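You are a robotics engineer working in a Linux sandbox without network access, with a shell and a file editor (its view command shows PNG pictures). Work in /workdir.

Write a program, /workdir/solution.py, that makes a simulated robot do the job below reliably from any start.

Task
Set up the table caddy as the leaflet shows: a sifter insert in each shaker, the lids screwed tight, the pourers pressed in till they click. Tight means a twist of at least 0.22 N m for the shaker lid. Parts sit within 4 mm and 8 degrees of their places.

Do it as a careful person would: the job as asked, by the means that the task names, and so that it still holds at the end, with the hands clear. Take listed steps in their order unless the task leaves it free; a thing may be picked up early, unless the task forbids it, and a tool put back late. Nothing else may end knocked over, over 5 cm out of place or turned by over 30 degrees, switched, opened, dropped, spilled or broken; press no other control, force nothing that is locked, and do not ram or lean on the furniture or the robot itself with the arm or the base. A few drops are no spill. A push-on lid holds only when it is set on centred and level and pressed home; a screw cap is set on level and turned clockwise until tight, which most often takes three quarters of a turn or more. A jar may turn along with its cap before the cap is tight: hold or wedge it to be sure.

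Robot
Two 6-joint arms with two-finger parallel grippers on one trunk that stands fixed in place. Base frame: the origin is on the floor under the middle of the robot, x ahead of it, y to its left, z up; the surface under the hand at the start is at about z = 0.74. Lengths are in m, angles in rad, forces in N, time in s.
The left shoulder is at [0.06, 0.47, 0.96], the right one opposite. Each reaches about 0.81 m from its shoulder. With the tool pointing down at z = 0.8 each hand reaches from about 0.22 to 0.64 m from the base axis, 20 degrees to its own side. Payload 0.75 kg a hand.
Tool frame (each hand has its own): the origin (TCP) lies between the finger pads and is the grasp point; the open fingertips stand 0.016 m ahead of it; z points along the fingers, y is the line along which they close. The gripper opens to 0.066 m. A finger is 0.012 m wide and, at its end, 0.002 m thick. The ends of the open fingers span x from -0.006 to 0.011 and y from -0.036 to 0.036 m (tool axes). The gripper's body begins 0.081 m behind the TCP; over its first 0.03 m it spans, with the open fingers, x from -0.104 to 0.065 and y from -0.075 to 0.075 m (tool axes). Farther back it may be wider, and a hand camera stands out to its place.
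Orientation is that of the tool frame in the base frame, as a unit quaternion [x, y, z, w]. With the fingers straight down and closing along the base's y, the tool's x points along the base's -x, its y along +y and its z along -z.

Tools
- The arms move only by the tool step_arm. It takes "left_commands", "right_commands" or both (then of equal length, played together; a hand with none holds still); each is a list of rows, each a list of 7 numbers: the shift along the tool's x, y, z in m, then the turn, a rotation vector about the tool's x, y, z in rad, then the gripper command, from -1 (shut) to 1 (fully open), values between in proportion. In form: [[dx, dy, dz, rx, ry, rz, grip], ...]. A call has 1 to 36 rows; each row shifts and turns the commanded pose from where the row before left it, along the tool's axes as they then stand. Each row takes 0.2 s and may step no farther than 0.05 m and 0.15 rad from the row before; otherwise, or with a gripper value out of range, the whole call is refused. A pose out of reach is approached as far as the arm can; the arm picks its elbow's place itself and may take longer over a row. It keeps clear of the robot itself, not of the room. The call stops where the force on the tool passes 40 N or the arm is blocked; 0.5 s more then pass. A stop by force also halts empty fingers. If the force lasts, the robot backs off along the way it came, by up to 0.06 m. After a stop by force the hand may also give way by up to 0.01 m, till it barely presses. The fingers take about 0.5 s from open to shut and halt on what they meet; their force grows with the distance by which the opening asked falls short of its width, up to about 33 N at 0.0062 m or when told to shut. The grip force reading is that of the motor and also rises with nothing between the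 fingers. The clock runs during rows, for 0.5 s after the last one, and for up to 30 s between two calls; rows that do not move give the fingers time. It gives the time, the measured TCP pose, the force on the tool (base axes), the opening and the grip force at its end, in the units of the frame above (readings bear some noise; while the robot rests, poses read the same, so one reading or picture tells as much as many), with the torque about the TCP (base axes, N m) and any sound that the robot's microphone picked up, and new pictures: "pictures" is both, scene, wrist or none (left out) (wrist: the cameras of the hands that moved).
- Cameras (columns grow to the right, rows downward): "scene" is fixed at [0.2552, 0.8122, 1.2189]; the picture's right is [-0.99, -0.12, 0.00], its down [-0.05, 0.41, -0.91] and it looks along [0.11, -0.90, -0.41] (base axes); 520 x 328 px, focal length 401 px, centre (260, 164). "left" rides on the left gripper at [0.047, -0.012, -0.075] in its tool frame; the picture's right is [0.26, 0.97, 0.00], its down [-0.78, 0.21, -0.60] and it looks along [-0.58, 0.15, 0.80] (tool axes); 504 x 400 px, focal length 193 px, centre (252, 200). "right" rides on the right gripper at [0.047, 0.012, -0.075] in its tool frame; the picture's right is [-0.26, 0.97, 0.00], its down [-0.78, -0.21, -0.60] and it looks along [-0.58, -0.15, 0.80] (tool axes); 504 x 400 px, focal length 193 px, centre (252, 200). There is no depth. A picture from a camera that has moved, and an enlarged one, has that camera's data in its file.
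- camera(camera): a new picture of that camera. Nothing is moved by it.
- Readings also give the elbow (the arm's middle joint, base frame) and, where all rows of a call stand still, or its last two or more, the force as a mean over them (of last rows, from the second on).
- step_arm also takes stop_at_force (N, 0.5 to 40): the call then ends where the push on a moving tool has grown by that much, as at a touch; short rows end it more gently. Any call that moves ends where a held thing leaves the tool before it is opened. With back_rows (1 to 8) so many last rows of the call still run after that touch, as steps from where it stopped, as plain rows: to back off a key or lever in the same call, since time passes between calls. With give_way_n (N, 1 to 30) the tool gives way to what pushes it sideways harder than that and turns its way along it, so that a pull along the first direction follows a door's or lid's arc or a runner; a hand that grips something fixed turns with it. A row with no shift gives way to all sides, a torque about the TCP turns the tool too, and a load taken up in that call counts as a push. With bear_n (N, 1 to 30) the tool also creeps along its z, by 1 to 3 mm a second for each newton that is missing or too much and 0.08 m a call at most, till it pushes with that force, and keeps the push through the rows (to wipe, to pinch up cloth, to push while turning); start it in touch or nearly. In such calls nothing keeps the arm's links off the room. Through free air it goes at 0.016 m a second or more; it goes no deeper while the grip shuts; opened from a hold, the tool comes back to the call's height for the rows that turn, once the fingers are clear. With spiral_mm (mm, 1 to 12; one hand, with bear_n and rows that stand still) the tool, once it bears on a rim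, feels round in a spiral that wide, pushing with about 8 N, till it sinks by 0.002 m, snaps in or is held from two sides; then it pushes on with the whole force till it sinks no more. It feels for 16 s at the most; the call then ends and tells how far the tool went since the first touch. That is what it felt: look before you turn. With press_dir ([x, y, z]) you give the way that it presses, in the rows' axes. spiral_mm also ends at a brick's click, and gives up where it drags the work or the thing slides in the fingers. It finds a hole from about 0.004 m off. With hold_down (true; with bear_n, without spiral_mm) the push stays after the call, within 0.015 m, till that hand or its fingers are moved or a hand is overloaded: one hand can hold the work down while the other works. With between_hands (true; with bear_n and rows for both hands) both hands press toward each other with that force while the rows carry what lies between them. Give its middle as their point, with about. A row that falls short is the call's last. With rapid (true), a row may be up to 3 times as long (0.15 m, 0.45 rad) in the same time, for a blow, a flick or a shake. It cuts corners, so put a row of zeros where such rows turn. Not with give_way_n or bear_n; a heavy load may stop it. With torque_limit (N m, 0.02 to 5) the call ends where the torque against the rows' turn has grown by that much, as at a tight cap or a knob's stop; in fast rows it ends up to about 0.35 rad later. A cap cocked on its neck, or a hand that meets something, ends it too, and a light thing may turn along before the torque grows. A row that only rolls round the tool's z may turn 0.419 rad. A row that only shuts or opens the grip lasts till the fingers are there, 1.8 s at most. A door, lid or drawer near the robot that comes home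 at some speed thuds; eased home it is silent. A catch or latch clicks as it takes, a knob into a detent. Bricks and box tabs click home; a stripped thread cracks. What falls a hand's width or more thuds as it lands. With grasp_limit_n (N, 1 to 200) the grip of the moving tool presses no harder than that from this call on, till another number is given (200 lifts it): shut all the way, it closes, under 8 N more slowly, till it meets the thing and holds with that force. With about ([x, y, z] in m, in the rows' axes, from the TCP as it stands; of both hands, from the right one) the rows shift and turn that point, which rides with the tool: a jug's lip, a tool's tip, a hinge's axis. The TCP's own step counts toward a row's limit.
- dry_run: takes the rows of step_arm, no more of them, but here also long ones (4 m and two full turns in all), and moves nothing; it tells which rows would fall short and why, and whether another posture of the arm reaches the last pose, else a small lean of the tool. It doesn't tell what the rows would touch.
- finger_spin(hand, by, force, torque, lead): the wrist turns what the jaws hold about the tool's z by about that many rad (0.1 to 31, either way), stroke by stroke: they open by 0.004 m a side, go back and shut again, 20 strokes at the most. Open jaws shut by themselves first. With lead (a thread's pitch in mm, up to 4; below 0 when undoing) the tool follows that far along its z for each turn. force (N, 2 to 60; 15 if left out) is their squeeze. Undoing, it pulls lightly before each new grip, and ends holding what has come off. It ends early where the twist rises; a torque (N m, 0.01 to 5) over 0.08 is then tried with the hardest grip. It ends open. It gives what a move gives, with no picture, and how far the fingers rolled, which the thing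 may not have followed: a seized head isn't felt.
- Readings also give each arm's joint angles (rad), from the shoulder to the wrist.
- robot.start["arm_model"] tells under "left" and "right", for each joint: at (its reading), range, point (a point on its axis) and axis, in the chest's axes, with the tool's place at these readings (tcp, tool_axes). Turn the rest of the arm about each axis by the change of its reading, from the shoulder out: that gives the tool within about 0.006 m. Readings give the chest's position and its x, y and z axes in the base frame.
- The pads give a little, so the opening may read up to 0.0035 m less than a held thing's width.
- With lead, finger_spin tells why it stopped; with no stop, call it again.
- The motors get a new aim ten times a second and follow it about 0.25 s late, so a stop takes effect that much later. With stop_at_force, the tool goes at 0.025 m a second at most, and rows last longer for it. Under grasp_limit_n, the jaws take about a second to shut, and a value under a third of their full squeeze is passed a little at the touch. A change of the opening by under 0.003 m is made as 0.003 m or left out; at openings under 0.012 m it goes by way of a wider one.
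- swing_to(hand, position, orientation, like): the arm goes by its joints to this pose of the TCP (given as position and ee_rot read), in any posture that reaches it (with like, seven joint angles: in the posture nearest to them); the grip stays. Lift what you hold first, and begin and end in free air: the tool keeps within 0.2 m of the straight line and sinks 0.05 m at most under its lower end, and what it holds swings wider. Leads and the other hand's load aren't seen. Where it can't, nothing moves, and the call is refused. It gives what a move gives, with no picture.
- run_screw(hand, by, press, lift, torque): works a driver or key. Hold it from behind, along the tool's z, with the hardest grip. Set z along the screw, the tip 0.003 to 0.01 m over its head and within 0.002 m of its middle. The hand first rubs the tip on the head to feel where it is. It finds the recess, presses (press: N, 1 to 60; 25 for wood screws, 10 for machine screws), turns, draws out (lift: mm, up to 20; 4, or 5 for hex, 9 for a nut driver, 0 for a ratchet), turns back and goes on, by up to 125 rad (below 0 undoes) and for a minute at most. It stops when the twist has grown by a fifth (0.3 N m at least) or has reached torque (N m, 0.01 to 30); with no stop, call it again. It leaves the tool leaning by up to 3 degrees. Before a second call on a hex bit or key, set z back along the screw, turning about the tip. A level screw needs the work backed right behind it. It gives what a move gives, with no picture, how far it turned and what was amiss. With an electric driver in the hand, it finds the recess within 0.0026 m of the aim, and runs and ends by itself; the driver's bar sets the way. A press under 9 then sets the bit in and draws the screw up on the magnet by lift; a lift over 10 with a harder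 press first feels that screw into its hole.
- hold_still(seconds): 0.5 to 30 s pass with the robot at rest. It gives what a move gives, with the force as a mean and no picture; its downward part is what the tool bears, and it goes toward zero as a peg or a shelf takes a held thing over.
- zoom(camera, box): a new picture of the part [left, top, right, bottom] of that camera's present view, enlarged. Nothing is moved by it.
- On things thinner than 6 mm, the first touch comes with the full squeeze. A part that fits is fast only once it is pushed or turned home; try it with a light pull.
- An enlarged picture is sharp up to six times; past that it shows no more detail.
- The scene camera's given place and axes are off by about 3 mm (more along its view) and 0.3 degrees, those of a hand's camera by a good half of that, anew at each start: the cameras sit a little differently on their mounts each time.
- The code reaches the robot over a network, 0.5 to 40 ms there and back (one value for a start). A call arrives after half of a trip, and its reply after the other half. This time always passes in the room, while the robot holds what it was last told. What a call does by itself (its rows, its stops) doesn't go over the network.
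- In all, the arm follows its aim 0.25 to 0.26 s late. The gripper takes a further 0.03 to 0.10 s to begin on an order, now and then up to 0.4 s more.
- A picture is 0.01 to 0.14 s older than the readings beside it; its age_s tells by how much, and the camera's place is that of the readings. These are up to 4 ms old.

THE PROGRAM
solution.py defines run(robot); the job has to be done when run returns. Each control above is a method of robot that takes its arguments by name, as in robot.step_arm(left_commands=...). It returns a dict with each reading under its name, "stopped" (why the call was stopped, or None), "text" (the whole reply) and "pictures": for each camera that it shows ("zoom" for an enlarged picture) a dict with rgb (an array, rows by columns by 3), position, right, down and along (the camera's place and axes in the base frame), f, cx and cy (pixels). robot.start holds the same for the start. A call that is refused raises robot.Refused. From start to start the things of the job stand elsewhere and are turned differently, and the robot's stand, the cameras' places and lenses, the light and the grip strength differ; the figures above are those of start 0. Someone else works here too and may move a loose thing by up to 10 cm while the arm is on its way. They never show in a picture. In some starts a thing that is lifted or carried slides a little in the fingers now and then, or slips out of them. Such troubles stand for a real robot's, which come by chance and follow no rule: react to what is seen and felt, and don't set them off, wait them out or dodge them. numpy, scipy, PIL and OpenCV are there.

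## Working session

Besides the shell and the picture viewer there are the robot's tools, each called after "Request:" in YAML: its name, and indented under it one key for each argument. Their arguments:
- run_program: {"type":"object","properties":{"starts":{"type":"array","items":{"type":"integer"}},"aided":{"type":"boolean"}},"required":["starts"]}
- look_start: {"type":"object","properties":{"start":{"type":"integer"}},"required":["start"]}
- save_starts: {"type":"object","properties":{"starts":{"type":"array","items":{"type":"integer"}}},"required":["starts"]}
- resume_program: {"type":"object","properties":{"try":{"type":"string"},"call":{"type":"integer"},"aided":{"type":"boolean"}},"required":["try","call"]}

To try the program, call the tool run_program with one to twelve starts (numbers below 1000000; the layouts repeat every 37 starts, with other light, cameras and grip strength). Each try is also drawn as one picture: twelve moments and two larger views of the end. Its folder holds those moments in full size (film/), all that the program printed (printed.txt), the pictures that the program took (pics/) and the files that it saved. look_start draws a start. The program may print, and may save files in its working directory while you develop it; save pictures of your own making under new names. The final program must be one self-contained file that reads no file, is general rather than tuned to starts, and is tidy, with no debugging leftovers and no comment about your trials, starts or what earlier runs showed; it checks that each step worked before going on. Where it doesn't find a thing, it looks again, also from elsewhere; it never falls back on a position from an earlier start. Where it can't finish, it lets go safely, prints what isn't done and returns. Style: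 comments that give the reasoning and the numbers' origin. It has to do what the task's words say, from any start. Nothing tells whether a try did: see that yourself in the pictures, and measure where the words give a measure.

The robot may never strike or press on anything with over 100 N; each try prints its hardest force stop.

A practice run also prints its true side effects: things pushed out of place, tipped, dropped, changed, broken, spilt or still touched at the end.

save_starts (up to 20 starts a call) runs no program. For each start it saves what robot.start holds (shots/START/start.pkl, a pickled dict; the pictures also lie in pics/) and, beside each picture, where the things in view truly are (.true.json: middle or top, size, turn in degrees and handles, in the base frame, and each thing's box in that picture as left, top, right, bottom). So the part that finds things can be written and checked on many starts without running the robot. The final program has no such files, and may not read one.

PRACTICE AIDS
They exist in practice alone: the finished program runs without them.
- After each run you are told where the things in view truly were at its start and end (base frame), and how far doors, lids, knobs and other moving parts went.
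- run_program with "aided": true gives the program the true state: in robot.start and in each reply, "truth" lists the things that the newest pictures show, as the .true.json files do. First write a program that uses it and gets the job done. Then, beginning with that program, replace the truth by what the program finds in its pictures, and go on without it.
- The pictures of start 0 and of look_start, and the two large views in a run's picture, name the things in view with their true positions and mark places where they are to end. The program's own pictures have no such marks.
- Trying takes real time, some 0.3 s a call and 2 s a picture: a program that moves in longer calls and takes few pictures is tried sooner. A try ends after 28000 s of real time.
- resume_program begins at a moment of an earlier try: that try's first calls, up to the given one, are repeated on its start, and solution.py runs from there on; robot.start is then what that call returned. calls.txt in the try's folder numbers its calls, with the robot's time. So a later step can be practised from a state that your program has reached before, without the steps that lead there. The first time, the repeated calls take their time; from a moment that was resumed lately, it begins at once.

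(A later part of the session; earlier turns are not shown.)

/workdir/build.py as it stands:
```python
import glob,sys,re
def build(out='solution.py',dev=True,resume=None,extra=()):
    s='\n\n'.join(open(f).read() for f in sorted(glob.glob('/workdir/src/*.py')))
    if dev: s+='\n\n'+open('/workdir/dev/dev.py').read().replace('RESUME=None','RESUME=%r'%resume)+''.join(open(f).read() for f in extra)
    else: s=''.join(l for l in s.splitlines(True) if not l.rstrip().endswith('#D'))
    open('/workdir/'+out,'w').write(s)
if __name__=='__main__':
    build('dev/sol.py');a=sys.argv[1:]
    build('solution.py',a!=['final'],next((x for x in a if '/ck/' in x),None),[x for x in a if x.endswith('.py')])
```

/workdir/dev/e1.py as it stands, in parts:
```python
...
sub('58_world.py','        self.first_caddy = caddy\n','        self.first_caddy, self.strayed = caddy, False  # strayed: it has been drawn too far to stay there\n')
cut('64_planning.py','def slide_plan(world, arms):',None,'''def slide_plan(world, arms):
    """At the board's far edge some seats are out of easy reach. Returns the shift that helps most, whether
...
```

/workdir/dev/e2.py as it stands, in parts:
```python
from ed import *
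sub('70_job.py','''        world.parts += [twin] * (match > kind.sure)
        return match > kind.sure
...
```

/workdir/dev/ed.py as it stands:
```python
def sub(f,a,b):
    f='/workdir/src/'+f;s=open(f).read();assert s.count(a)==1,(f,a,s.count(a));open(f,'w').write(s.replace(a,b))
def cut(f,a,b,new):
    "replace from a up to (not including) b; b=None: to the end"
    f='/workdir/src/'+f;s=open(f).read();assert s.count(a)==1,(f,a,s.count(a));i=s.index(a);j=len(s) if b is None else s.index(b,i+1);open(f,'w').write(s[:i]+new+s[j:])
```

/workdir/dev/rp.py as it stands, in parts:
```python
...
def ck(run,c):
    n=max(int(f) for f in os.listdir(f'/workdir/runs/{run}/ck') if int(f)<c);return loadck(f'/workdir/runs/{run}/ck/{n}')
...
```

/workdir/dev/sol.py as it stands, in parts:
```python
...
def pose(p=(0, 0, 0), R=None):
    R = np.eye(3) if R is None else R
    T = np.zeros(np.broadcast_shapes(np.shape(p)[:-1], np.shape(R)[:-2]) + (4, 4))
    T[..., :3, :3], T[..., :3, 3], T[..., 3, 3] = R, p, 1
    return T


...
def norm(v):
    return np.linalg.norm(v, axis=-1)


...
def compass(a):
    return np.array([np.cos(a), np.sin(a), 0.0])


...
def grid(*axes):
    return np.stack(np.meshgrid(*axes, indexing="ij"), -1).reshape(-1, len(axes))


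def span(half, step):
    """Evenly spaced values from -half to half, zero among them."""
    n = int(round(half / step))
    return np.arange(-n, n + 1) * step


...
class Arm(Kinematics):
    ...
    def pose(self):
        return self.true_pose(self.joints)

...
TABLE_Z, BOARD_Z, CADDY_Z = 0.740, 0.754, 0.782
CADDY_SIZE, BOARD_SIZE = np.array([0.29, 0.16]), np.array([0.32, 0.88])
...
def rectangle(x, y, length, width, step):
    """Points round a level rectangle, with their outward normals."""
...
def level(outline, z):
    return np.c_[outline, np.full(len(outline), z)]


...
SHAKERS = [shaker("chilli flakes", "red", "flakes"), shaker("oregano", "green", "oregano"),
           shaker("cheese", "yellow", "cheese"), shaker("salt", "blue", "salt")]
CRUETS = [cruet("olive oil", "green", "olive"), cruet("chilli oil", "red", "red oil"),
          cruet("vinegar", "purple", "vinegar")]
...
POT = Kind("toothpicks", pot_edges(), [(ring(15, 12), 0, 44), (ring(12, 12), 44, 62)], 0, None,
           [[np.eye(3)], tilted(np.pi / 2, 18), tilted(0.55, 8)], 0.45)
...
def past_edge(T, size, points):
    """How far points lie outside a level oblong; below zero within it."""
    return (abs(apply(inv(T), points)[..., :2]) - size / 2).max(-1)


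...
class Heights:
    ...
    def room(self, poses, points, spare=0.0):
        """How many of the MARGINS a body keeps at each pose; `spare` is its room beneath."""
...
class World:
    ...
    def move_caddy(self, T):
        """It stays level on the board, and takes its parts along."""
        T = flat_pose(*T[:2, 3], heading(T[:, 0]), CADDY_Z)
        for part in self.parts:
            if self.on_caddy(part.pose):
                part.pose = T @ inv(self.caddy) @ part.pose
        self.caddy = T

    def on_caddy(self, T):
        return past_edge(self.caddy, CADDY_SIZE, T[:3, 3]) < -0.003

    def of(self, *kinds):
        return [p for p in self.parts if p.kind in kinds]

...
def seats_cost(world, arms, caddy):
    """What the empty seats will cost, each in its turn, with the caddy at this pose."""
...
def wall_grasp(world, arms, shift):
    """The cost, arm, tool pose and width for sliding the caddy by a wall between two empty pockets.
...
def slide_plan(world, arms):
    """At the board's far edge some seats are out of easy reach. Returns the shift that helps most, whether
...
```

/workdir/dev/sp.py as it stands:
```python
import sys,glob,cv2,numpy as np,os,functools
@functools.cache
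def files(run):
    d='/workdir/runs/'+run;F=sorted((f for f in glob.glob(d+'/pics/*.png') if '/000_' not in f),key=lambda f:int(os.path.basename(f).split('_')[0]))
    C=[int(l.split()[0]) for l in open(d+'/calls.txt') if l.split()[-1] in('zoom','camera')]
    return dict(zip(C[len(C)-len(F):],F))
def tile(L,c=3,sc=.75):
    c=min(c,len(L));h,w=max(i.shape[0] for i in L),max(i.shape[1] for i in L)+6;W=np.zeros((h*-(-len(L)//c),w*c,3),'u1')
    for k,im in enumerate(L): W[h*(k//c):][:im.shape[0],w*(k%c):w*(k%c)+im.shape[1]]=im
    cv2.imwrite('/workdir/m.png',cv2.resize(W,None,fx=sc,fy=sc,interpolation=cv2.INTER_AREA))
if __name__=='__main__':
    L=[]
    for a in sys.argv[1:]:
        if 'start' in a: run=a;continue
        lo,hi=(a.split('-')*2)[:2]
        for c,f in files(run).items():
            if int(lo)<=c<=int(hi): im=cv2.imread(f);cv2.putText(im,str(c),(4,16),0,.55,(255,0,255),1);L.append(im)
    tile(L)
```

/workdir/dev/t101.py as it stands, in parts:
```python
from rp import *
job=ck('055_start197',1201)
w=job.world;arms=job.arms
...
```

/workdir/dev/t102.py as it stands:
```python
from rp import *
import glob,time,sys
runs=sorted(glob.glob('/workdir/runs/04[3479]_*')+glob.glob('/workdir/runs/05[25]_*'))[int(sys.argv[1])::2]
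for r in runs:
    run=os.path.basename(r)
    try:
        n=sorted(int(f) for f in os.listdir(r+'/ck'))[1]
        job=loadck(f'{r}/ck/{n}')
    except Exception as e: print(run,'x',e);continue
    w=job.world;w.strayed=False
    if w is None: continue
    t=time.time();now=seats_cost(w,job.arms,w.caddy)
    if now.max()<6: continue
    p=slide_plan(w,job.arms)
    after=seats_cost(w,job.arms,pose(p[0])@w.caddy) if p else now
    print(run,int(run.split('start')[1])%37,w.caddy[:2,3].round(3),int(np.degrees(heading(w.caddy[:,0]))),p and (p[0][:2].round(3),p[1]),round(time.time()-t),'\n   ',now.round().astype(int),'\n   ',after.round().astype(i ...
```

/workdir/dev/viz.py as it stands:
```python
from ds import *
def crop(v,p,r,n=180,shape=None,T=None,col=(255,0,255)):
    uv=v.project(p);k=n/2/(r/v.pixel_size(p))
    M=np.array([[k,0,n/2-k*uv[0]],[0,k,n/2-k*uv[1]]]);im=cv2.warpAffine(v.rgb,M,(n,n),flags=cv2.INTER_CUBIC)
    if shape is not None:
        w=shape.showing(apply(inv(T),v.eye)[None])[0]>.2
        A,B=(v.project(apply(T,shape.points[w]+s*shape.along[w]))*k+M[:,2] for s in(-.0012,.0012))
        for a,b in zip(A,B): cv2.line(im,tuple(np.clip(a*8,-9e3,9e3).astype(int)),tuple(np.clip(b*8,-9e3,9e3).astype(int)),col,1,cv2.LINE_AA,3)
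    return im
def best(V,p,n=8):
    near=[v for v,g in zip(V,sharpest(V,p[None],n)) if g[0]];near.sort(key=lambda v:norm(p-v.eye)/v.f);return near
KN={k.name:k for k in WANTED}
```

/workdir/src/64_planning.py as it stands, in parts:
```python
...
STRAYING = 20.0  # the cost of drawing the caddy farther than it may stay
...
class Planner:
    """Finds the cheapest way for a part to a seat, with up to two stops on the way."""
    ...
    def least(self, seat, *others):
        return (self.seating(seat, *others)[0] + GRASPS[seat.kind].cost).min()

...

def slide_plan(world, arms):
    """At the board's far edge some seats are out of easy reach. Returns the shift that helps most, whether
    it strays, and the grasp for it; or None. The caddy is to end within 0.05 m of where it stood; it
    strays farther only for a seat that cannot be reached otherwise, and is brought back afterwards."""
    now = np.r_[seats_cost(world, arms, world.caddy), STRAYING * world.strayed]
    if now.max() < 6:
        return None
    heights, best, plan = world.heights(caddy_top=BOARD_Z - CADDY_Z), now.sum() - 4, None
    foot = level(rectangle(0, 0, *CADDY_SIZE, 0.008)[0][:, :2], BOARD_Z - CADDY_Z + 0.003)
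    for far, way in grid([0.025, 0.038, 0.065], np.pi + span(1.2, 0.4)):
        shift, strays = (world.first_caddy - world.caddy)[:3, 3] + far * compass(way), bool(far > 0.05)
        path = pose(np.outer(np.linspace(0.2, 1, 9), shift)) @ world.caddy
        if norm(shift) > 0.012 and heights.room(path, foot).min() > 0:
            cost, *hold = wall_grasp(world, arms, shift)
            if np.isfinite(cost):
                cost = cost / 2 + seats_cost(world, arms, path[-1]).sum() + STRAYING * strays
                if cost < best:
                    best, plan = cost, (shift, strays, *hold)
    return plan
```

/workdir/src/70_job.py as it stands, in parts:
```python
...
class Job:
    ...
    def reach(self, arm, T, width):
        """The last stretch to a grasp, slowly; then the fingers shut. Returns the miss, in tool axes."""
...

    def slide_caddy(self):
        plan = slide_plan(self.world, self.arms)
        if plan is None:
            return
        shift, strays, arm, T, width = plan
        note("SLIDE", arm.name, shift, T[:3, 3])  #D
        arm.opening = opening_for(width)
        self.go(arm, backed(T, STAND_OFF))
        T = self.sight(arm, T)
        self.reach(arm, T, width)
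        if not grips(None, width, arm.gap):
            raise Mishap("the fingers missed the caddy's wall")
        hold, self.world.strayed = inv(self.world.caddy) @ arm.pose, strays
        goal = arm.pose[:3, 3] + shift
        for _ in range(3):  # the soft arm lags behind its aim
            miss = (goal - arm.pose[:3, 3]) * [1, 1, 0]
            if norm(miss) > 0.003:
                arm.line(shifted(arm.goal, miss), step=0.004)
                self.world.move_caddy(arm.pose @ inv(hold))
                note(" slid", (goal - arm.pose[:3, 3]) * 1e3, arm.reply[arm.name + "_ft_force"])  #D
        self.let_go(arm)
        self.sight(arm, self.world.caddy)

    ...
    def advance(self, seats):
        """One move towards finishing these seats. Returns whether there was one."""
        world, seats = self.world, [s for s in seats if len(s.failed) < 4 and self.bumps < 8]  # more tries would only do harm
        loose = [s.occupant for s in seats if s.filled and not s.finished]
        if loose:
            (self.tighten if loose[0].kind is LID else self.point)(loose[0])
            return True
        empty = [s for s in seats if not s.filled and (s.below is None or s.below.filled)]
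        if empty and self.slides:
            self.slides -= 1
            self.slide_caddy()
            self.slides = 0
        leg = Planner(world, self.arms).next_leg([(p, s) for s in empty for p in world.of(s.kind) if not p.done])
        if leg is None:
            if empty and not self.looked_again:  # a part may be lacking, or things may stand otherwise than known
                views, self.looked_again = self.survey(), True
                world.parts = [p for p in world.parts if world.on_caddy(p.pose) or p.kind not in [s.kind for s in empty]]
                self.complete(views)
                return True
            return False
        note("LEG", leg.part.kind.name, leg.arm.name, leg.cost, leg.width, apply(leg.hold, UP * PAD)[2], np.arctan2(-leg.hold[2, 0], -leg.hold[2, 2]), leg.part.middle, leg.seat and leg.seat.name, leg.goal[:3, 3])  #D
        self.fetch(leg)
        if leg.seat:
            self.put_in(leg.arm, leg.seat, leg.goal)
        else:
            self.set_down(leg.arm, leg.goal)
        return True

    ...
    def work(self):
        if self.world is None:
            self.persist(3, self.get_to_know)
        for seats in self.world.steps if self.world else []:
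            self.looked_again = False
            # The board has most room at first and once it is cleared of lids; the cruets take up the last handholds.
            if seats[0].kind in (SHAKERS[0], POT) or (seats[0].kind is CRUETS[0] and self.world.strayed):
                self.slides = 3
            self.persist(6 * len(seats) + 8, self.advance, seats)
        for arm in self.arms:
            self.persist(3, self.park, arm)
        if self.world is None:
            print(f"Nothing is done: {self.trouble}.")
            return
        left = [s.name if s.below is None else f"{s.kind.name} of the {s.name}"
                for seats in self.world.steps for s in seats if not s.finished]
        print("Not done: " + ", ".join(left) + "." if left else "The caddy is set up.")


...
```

```bash
cd /workdir/dev && export OMP_NUM_THREADS=1 OPENBLAS_NUM_THREADS=1 && head -5 ds.py; python3 t102.py 1; cat > t103.py <<'E'
from rp import *
job=ck('055_start197',1201);w=job.world;w.strayed=False
p=slide_plan(w,job.arms);print(p[0],p[1],seats_cost(w,job.arms,pose(p[0])@w.caddy).round(1))
for far in (.055,.065,.08):
  for way in np.pi+span(1.2,.4):
    sh=(w.first_caddy-w.caddy)[:3,3]+far*compass(way)
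    print(far,round(way,2),seats_cost(w,job.arms,pose(sh)@w.caddy).round(1))
E
python3 t103.py
```

```text
import pickle,json,sys
sys.path.insert(0,'/workdir');import build;build.build('dev/sol.py')
from sol import *
from PIL import Image
np.set_printoptions(precision=3,suppress=True,linewidth=200)
049_start181 33 [ 0.573 -0.02 ] -90 (array([-0.038,  0.   ]), False) 5 
    [ 0  1  0  0  0  0  0  0  0  0  0  0  4 60  1  4  2  0  2  1] 
    [0 0 0 0 0 0 0 0 0 0 0 0 2 1 0 2 0 0 1 0]
055_start197 12 [ 0.513 -0.094] -4 (array([-0.065,  0.   ]), True) 6 
    [ 0  0  0  0  0  0  0  0  0  0  0  0 60  8  0  0  0  0  0  0] 
    [0 0 0 0 0 0 0 0 0 0 0 0 6 1 0 0 0 0 0 0]Traceback (most recent call last):
  File "/workdir/dev/t103.py", line 3, in <module>
    p=slide_plan(w,job.arms);print(p[0],p[1],seats_cost(w,job.arms,pose(p[0])@w.caddy).round(1))
                                   ~^^^
TypeError: 'NoneType' object is not subscriptable
```

```bash
cd /workdir/dev && export OMP_NUM_THREADS=1 OPENBLAS_NUM_THREADS=1 && cat > t103.py <<'E'
from rp import *
job=ck('055_start197',1201);w=job.world;w.strayed=False
heights = w.heights(caddy_top=BOARD_Z - CADDY_Z)
foot = level(rectangle(0, 0, *CADDY_SIZE, 0.008)[0][:, :2], BOARD_Z - CADDY_Z + 0.003)
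print(w.board[:3,3])
for far in (.038,.065,.08):
  for way in np.pi+span(1.2,.4):
    sh=(w.first_caddy-w.caddy)[:3,3]+far*compass(way)
    path = pose(np.outer(np.linspace(0.2, 1, 9), sh)) @ w.caddy
    print(far,round(way,2),seats_cost(w,job.arms,pose(sh)@w.caddy).round(1),heights.room(path, foot).min(),wall_grasp(w,job.arms,sh)[0])
E
python3 t103.py
```

```text
[ 0.548 -0.019  0.754]
0.038 1.94 [60.   8.1  0.   0.   0.3  0.   0.1  0.3] 0 5.069536917907093
0.038 2.34 [60.   7.8  0.   0.   0.3  0.   0.   0.2] 0 1.6920464082535762
0.038 2.74 [60.   6.5  0.   0.   0.2  0.   0.   0.2] 0 0.6361773879910917
0.038 3.14 [60.   3.8  0.1  0.   0.1  0.   0.   0.1] 0 0.8523201988722308
0.038 3.54 [60.   2.5  0.   0.   0.   0.   0.   0. ] 0 1.8723140599785324
0.038 3.94 [60.   2.3  0.   0.   0.   0.   0.   0. ] 0 1.8780581613835352
0.038 4.34 [60.   2.5  0.   0.   0.1  0.   0.   0. ] 0 1.7434047113060922
0.065 1.94 [5.4 3.8 0.  0.2 0.4 0.  0.2 0.3] 0 4.7965566370203545
0.065 2.34 [4.1 3.2 0.  0.  0.2 0.  0.  0.2] 0 1.9994018320209812
0.065 2.74 [5.  4.1 0.  0.  0.1 0.  0.  0.1] 0 1.6280512673070904
0.065 3.14 [60.   1.5  0.   0.   0.   0.   0.   0. ] 0 0.3283824681560756
0.065 3.54 [3.  0.5 0.2 0.  0.  0.  0.  0. ] 0 2.2441829944378373
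0.065 3.94 [3.2 0.4 0.  0.  0.  0.  0.  0. ] 0 7.3215806284705796
0.065 4.34 [60.   0.5  0.   0.   0.   0.   0.   0. ] 0 inf
0.08 1.94 [3.7 2.3 0.  0.2 0.6 0.  0.  0.3] 0 4.636967414558917
0.08 2.34 [3.2 2.1 0.1 0.  0.2 0.  0.  0.2] 0 2.3266321191072805
0.08 2.74 [3.8 2.5 0.5 0.  0.  0.  0.  0. ] 0 1.793042716969535
0.08 3.14 [2.7 0.7 0.5 0.  0.  0.  0.  0. ] 0 1.0967582616213711
0.08 3.54 [1.6 0.3 0.2 0.  0.  0.  0.  0. ] 0 4.320376811120593
0.08 3.94 [1.6 0.3 0.  0.  0.  0.  0.  0. ] 0 inf
0.08 4.34 [3.3 0.3 0.  0.  0.  0.  0.  0. ] 0 inf
```

```bash
cd /workdir/dev && export OMP_NUM_THREADS=1 OPENBLAS_NUM_THREADS=1 && cat > e3.py <<'E'
from ed import *
cut('64_planning.py','def slide_plan(world, arms):',None,'''def slide_plan(world, arms, due):
    """At the board's far edge some seats are out of easy reach. Returns the shift that helps most, whether
    it strays, and the grasp for it; or None. The caddy is to end within 0.05 m of where it stood; it
    strays farther only while one of the `due` seats cannot be reached otherwise, and is then brought back."""
    now = np.r_[seats_cost(world, arms, world.caddy), STRAYING * world.strayed]
    if now.max() < 6:
        return None
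    urgent = max(Planner(world, arms).least(seat) for seat in due) > STRAYING
    heights = world.heights(*(p for p in world.parts if world.on_caddy(p.pose)), caddy_top=BOARD_Z - CADDY_Z)
    foot = level(rectangle(0, 0, *CADDY_SIZE, 0.008)[0][:, :2], BOARD_Z - CADDY_Z + 0.003)
    best, plan = now.sum() - 4, None
    for far, way in grid([0.025, 0.038] + urgent * [0.08], np.pi + span(1.2, 0.4)):
        shift, strays = (world.first_caddy - world.caddy)[:3, 3] + far * compass(way), bool(far > 0.05)
        path = pose(np.outer(np.linspace(0.2, 1, 9), shift)) @ world.caddy
        steady = past_edge(world.board, BOARD_SIZE, path[-1, :3, 3]) < -0.05  # it would tip over the board's edge
        if steady and norm(shift) > 0.012 and heights.room(path, foot).min() > 0:
            cost, *hold = wall_grasp(world, arms, shift)
            if np.isfinite(cost):
                cost = cost / 2 + seats_cost(world, arms, path[-1]).sum() + STRAYING * strays
                if cost < best:
                    best, plan = cost, (shift, strays, *hold)
    return plan
''')
sub('64_planning.py','    urgent = max(Planner(world, arms).least(seat) for seat in due) > STRAYING\n','    urgent = any(Planner(world, arms).least(seat) > STRAYING for seat in due)\n')
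sub('70_job.py','''            self.looked_again = False
            # The board has most room at first and once it is cleared of lids; the cruets take up the last handholds.
            if seats[0].kind in (SHAKERS[0], POT) or (seats[0].kind is CRUETS[0] and self.world.strayed):
                self.slides = 3
''','''            self.looked_again, self.slides = False, 3
''')
sub('70_job.py','''    def slide_caddy(self):
        plan = slide_plan(self.world, self.arms)''','''    def slide_caddy(self, due):
        plan = slide_plan(self.world, self.arms, due)''')
sub('70_job.py','            self.slide_caddy()\n','            self.slide_caddy(empty)\n')
E
python3 e3.py; cat > t103.py <<'E'
from rp import *
import time
for run,c,k in (('055_start197',197,0),('055_start197',476,1),('055_start197',1201,3)):
    job=ck(run,c);w=job.world;w.strayed=False;t=time.time()
    p=slide_plan(w,job.arms,w.steps[k]);print(c,time.time()-t,p and (p[0],p[1],p[2].name,p[3][2,2],seats_cost(w,job.arms,pose(p[0])@w.caddy).round(1)))
w.move_caddy(pose(p[0])@w.caddy);w.strayed=True
for k in (3,4):
    s=w.steps[k][0];q=w.of(s.kind)[0];q.pose=s.pose;q.seat=s;q.done=True
    p=slide_plan(w,job.arms,w.steps[k+1]);print(k,p and (p[0],p[1],p[2].name,seats_cost(w,job.arms,pose(p[0])@w.caddy).round(1)))
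    if p: w.move_caddy(pose(p[0])@w.caddy);w.strayed=p[1]
print(w.caddy[:3,3]-w.first_caddy[:3,3])
E
python3 t103.py; cd ..; for s in 195 198 201 204 205 206; do grep -H -B3 TROUBLE runs/055_start$s/log.txt | grep -v " way \| ck cpu" | cut -c10-170; done; python3 dev/t99.py insert 2>&1 | tail -8
```

```text
197 4.3956239223480225 (array([-0.035, -0.015,  0.   ]), False, 'right', np.float64(-1.0), array([ 0. ,  0. ,  0. ,  0. ,  0. ,  0. ,  0. ,  0. ,  0. ,  0. ,  0. ,  0. , 60. ,  2.3,  0. ,  0. ,  0.1,  0. ,  0. ,  0. ]))
476 1.7330570220947266 None
1201 1.2972095012664795 (array([-0.018,  0.072,  0.   ]), True, 'right', np.float64(-0.9887710779360422), array([3.2, 2.1, 0.1, 0. , 0.2, 0. , 0. , 0.2]))
3 (array([ 0.042, -0.022,  0.   ]), False, 'left', array([8.1, 0. , 0. , 0.3, 0. , 0.1, 0.3]))
4 None
[-0.014  0.035  0.   ]
start195/log.txt-1240 1587 votes -58.44 [-59.7] 0.5035
start195/log.txt-1240 1587 confirm pourer 0.6343 [-1.0 0.2 -0.9 0.0 -0.0 -0.7]
start195/log.txt:1240 1587 TROUBLE the pourer needs another grasp

start195/log.txt-1245 1596 votes 3.438 [6.2] 0.69
start195/log.txt-1245 1596 confirm pourer 0.6524 [-1.0 0.1 -1.4 0.0 0.0 4.6]
start195/log.txt:1245 1596 TROUBLE the pourer needs another grasp

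start195/log.txt-1250 1603 votes -154.7 [-156.7] 0.7338
start195/log.txt-1250 1603 confirm pourer 0.7539 [0.3 -0.1 0.0 -0.0 0.0 -0.2]
start195/log.txt:1250 1603 TROUBLE the pourer needs another grasp
start198/log.txt-1078 1342  up [-2.7 -1.1 -0.1]
start198/log.txt-1079 1343  in [3.6 -2.7 -0.3] [-10.1, 11.4, 6.4]
start198/log.txt-1080 1345  wiggle [1.2 -2.0 -0.6]
start198/log.txt:1080 1345 TROUBLE the olive oil does not go in
start201/log.txt-1025 1293 LEG olive oil right 0.04 0.045 0.073 0.3 [0.586 -0.417 0.817] olive oil [0.483 -0.145 0.762]
start201/log.txt-1030 1302 confirm olive oil 0.6581 [0.4 -0.5 -2.0 0.0 -0.0 -1.8]
start201/log.txt:1030 1302 TROUBLE the olive oil needs another grasp
start204/log.txt-887 1100 LEG vinegar right 0.66 0.045 0.073 0.45 [0.607 -0.428 0.819] vinegar [0.507 -0.047 0.762]
start204/log.txt-892 1106 confirm vinegar 0.68 [1.1 1.0 -1.2 0.0 0.0 0.5]
start204/log.txt:892 1106 TROUBLE the vinegar needs another grasp
start205/log.txt-366 382 confirm salt 0.1003 [-3.2 2.3 -0.1 -0.0 0.0 5.4]
start205/log.txt:366 382 TROUBLE the salt has moved

start205/log.txt-518 579 confirm insert 0.8037 [-0.1 0.1 0.1 0.0 -0.0 0.0]
start205/log.txt-520 582 at [1.3 -0.9 -0.5 0.2 0.2 -0.2]
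start205/log.txt-522 584 grip 0 0.036 [0.3 -1.5 -0.3 -0.2 -0.2 0.0]
start205/log.txt:522 584 TROUBLE the fingers missed the insert
start206/log.txt-324 288 LEG cheese left 1.783 0.045 0.044 0.6 [0.510 0.354 0.777] cheese [0.423 -0.046 0.762]
start206/log.txt-329 294 confirm cheese 0.4344 [-0.3 6.4 -1.0 0.0 0.0 4.2]
start206/log.txt:329 294 TROUBLE the cheese needs another grasp

start206/log.txt-335 306 confirm cheese 0.5237 [-1.9 -3.9 -1.0 -0.0 -0.0 -1.9]
start206/log.txt-338 308 confirm cheese 0.6316 [0.4 0.1 -0.8 -0.0 -0.0 0.5]
start206/log.txt:338 308 TROUBLE the cheese needs another grasp

start206/log.txt-477 465 confirm insert 0.7971 [0.7 0.8 -1.5 0.0 0.0 0.0]
start206/log.txt-479 467 at [-0.8 -0.2 -1.3 0.1 0.3 0.2]
start206/log.txt-481 469 grip 0 0.036 [1.8 -0.7 2.2 -0.3 -0.2 -0.2]
start206/log.txt:481 469 TROUBLE the fingers missed the insert

start206/log.txt-841 1030 confirm lid 0.8197 [-0.9 0.5 -1.6 -2.7 0.1 -1.7]
start206/log.txt-844 1032 confirm lid 0.8671 [-0.9 0.1 -2.0 1.2 1.5 -1.4]
start206/log.txt:844 1032 TROUBLE the lid needs another grasp

start206/log.txt-1251 1576 confirm pourer 0.623 [-0.1 0.4 -0.8 0.0 0.0 -1.7]
start206/log.txt-1254 1579 votes -3.438 [-0.5 -0.5] 0.8078
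start206/log.txt-1254 1579 confirm pourer 0.6408 [-0.1 0.5 -0.4 -0.0 0.0 -0.4]
start206/log.txt:1254 1579 TROUBLE the pourer needs another grasp
6.2 47_168 399 1 in [ 0. -0.  0.] 3 [-0.  3. -4.] | 0.00 [0 0 0 0 0] | 0.84 [-1  2  0  0  0]
6.3 47_160 584 1 in [-0.  1.  1.] 4 [-2. -2. -4.] | 0.00 [0 0 0 0 0] | 0.85 [0 0 0 0 0]
6.4 43_155 457 1 in [ 1. -0. -0.] 3 [-2.  2. -4.] | 0.00 [0 0 0 0 0] | 0.70 [ 0  1 -1  6  0]
6.6 43_153 448 1 in [ 1.  0. -1.] 3 [ 0.  1. -2.] | 0.00 [0 0 0 0 0] | 0.89 [ 1  1  1  0 -1]
6.6 52_192 563 1 in [2. 1. 0.] 3 [-2.  2. -5.] | 0.00 [0 0 0 0 0] | 0.85 [-1  0  0  3  0]
7.0 47_159 470 1 wiggle [ 0. -0. -0.] 3 [-0.  4. -3.] | 0.29 [0 1 0 0 0] | 0.89 [ 0  1  0 -1  0]
7.0 52_192 516 1 in [0. 0. 0.] 1 [-0.  4. -5.] | 0.00 [0 0 0 0 0] | 0.76 [-1  1 -1  7  0]
7.0 54_190 1230 1 in [-2.  2. -4.] -0 [-2.  4. -6.] | 0.01 [ 0  2 -1  0 -1] | 0.23 [  2   1 -11  -3  -3]
```

```bash
cd /workdir/dev && export OMP_NUM_THREADS=1 OPENBLAS_NUM_THREADS=1 && cat > e4.py <<'E'
from ed import *
sub('64_planning.py','''    strays farther only while one of the `due` seats cannot be reached otherwise, and is then brought back."""
    now = np.r_[seats_cost(world, arms, world.caddy), STRAYING * world.strayed]
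''','''    strays farther only if one of the `due` seats cannot be reached otherwise, and is brought back
    before the cruets take up its last handholds."""
    now = np.r_[seats_cost(world, arms, world.caddy), STRAYING * (world.strayed and due[0].kind in CRUETS)]
''')
E
python3 e4.py; python3 t103.py; cd ..; python3 build.py; sed -n '/def recover/,/def run/p' src/70_job.py
```

```text
197 4.758676767349243 (array([-0.035, -0.015,  0.   ]), False, 'right', np.float64(-1.0), array([ 0. ,  0. ,  0. ,  0. ,  0. ,  0. ,  0. ,  0. ,  0. ,  0. ,  0. ,  0. , 60. ,  2.3,  0. ,  0. ,  0.1,  0. ,  0. ,  0. ]))
476 1.9254868030548096 None
1201 1.418428897857666 (array([-0.018,  0.072,  0.   ]), True, 'right', np.float64(-0.9887710779360422), array([3.2, 2.1, 0.1, 0. , 0.2, 0. , 0. , 0.2]))
3 None
4 (array([ 0.042, -0.022,  0.   ]), False, 'left', array([0. , 0. , 0.3, 0. , 0.1, 0.3]))
[-0.014  0.035  0.   ]
    def recover(self):
        """Frees the hands, and finds what has been lost."""
        for arm in self.arms:
            if arm.load:
                arm.grip(0)
                arm.load.pose = arm.load_pose
                # A bottle that slips while it is lifted stands again, and the fingers close on its neck.
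                if arm.gap < NO_GAP or (arm.engaged and not grips(arm.load.kind, arm.width, arm.gap)):
                    self.lost, arm.load = arm.load, None
            if arm.engaged:
                arm.engaged = False
                if arm.load:
                    self.lift(arm)
                else:
                    self.let_go(arm)
            if arm.load:
                self.set_aside(arm)
        if self.bumped and self.world:  # the caddy may not be where it is thought to be
            self.bumped, middle = False, self.world.caddy[:3, 3]
            for arm, T in viewpoints(self.arms, self.world.heights(), middle + UP * 0.1, 1):
                arm.opening = FULL_GAP
                self.go(arm, T)
                self.sight(arm, self.world.caddy)
        if self.lost:
            part, self.lost = self.lost, None
            self.search(part)

    def advance(self, seats):
        """One move towards finishing these seats. Returns whether there was one."""
        world, seats = self.world, [s for s in seats if len(s.failed) < 4 and self.bumps < 8]  # more tries would only do harm
        loose = [s.occupant for s in seats if s.filled and not s.finished]
        if loose:
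            (self.tighten if loose[0].kind is LID else self.point)(loose[0])
            return True
        empty = [s for s in seats if not s.filled and (s.below is None or s.below.filled)]
        if empty and self.slides:
            self.slides -= 1
            self.slide_caddy(empty)
            self.slides = 0
        leg = Planner(world, self.arms).next_leg([(p, s) for s in empty for p in world.of(s.kind) if not p.done])
        if leg is None:
            if empty and not self.looked_again:  # a part may be lacking, or things may stand otherwise than known
                views, self.looked_again = self.survey(), True
                world.parts = [p for p in world.parts if world.on_caddy(p.pose) or p.kind not in [s.kind for s in empty]]
                self.complete(views)
                return True
            return False
        note("LEG", leg.part.kind.name, leg.arm.name, leg.cost, leg.width, apply(leg.hold, UP * PAD)[2], np.arctan2(-leg.hold[2, 0], -leg.hold[2, 2]), leg.part.middle, leg.seat and leg.seat.name, leg.goal[:3, 3])  #D
        self.fetch(leg)
        if leg.seat:
            self.put_in(leg.arm, leg.seat, leg.goal)
        else:
            self.set_down(leg.arm, leg.goal)
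        return True

    def persist(self, times, action, *args):
        """Repeats an action while it has more to do or goes wrong, so many times at most."""
        for _ in range(times):
            try:
                self.recover()
                checkpoint(self)  #D
                if not action(*args):
                    return
            except Exception as trouble:  # a mishap, a stop, or a fit that breaks down on a poor picture
                note("TROUBLE", str(trouble))  #D
                isinstance(trouble, (Mishap, Stopped)) or (note("EXC", traceback.format_exc()), print("EXC", repr(trouble)))  #D
                self.trouble = str(trouble)
                if "force on the tool" in self.trouble:
                    self.bumps, self.bumped = self.bumps + 1, True

    def work(self):
        if self.world is None:
            self.persist(3, self.get_to_know)
        for seats in self.world.steps if self.world else []:
            self.looked_again, self.slides = False, 3
            self.persist(6 * len(seats) + 8, self.advance, seats)
        for arm in self.arms:
            self.persist(3, self.park, arm)
        if self.world is None:
            print(f"Nothing is done: {self.trouble}.")
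            return
        left = [s.name if s.below is None else f"{s.kind.name} of the {s.name}"
                for seats in self.world.steps for s in seats if not s.finished]
        print("Not done: " + ", ".join(left) + "." if left else "The caddy is set up.")


def run(robot):
```

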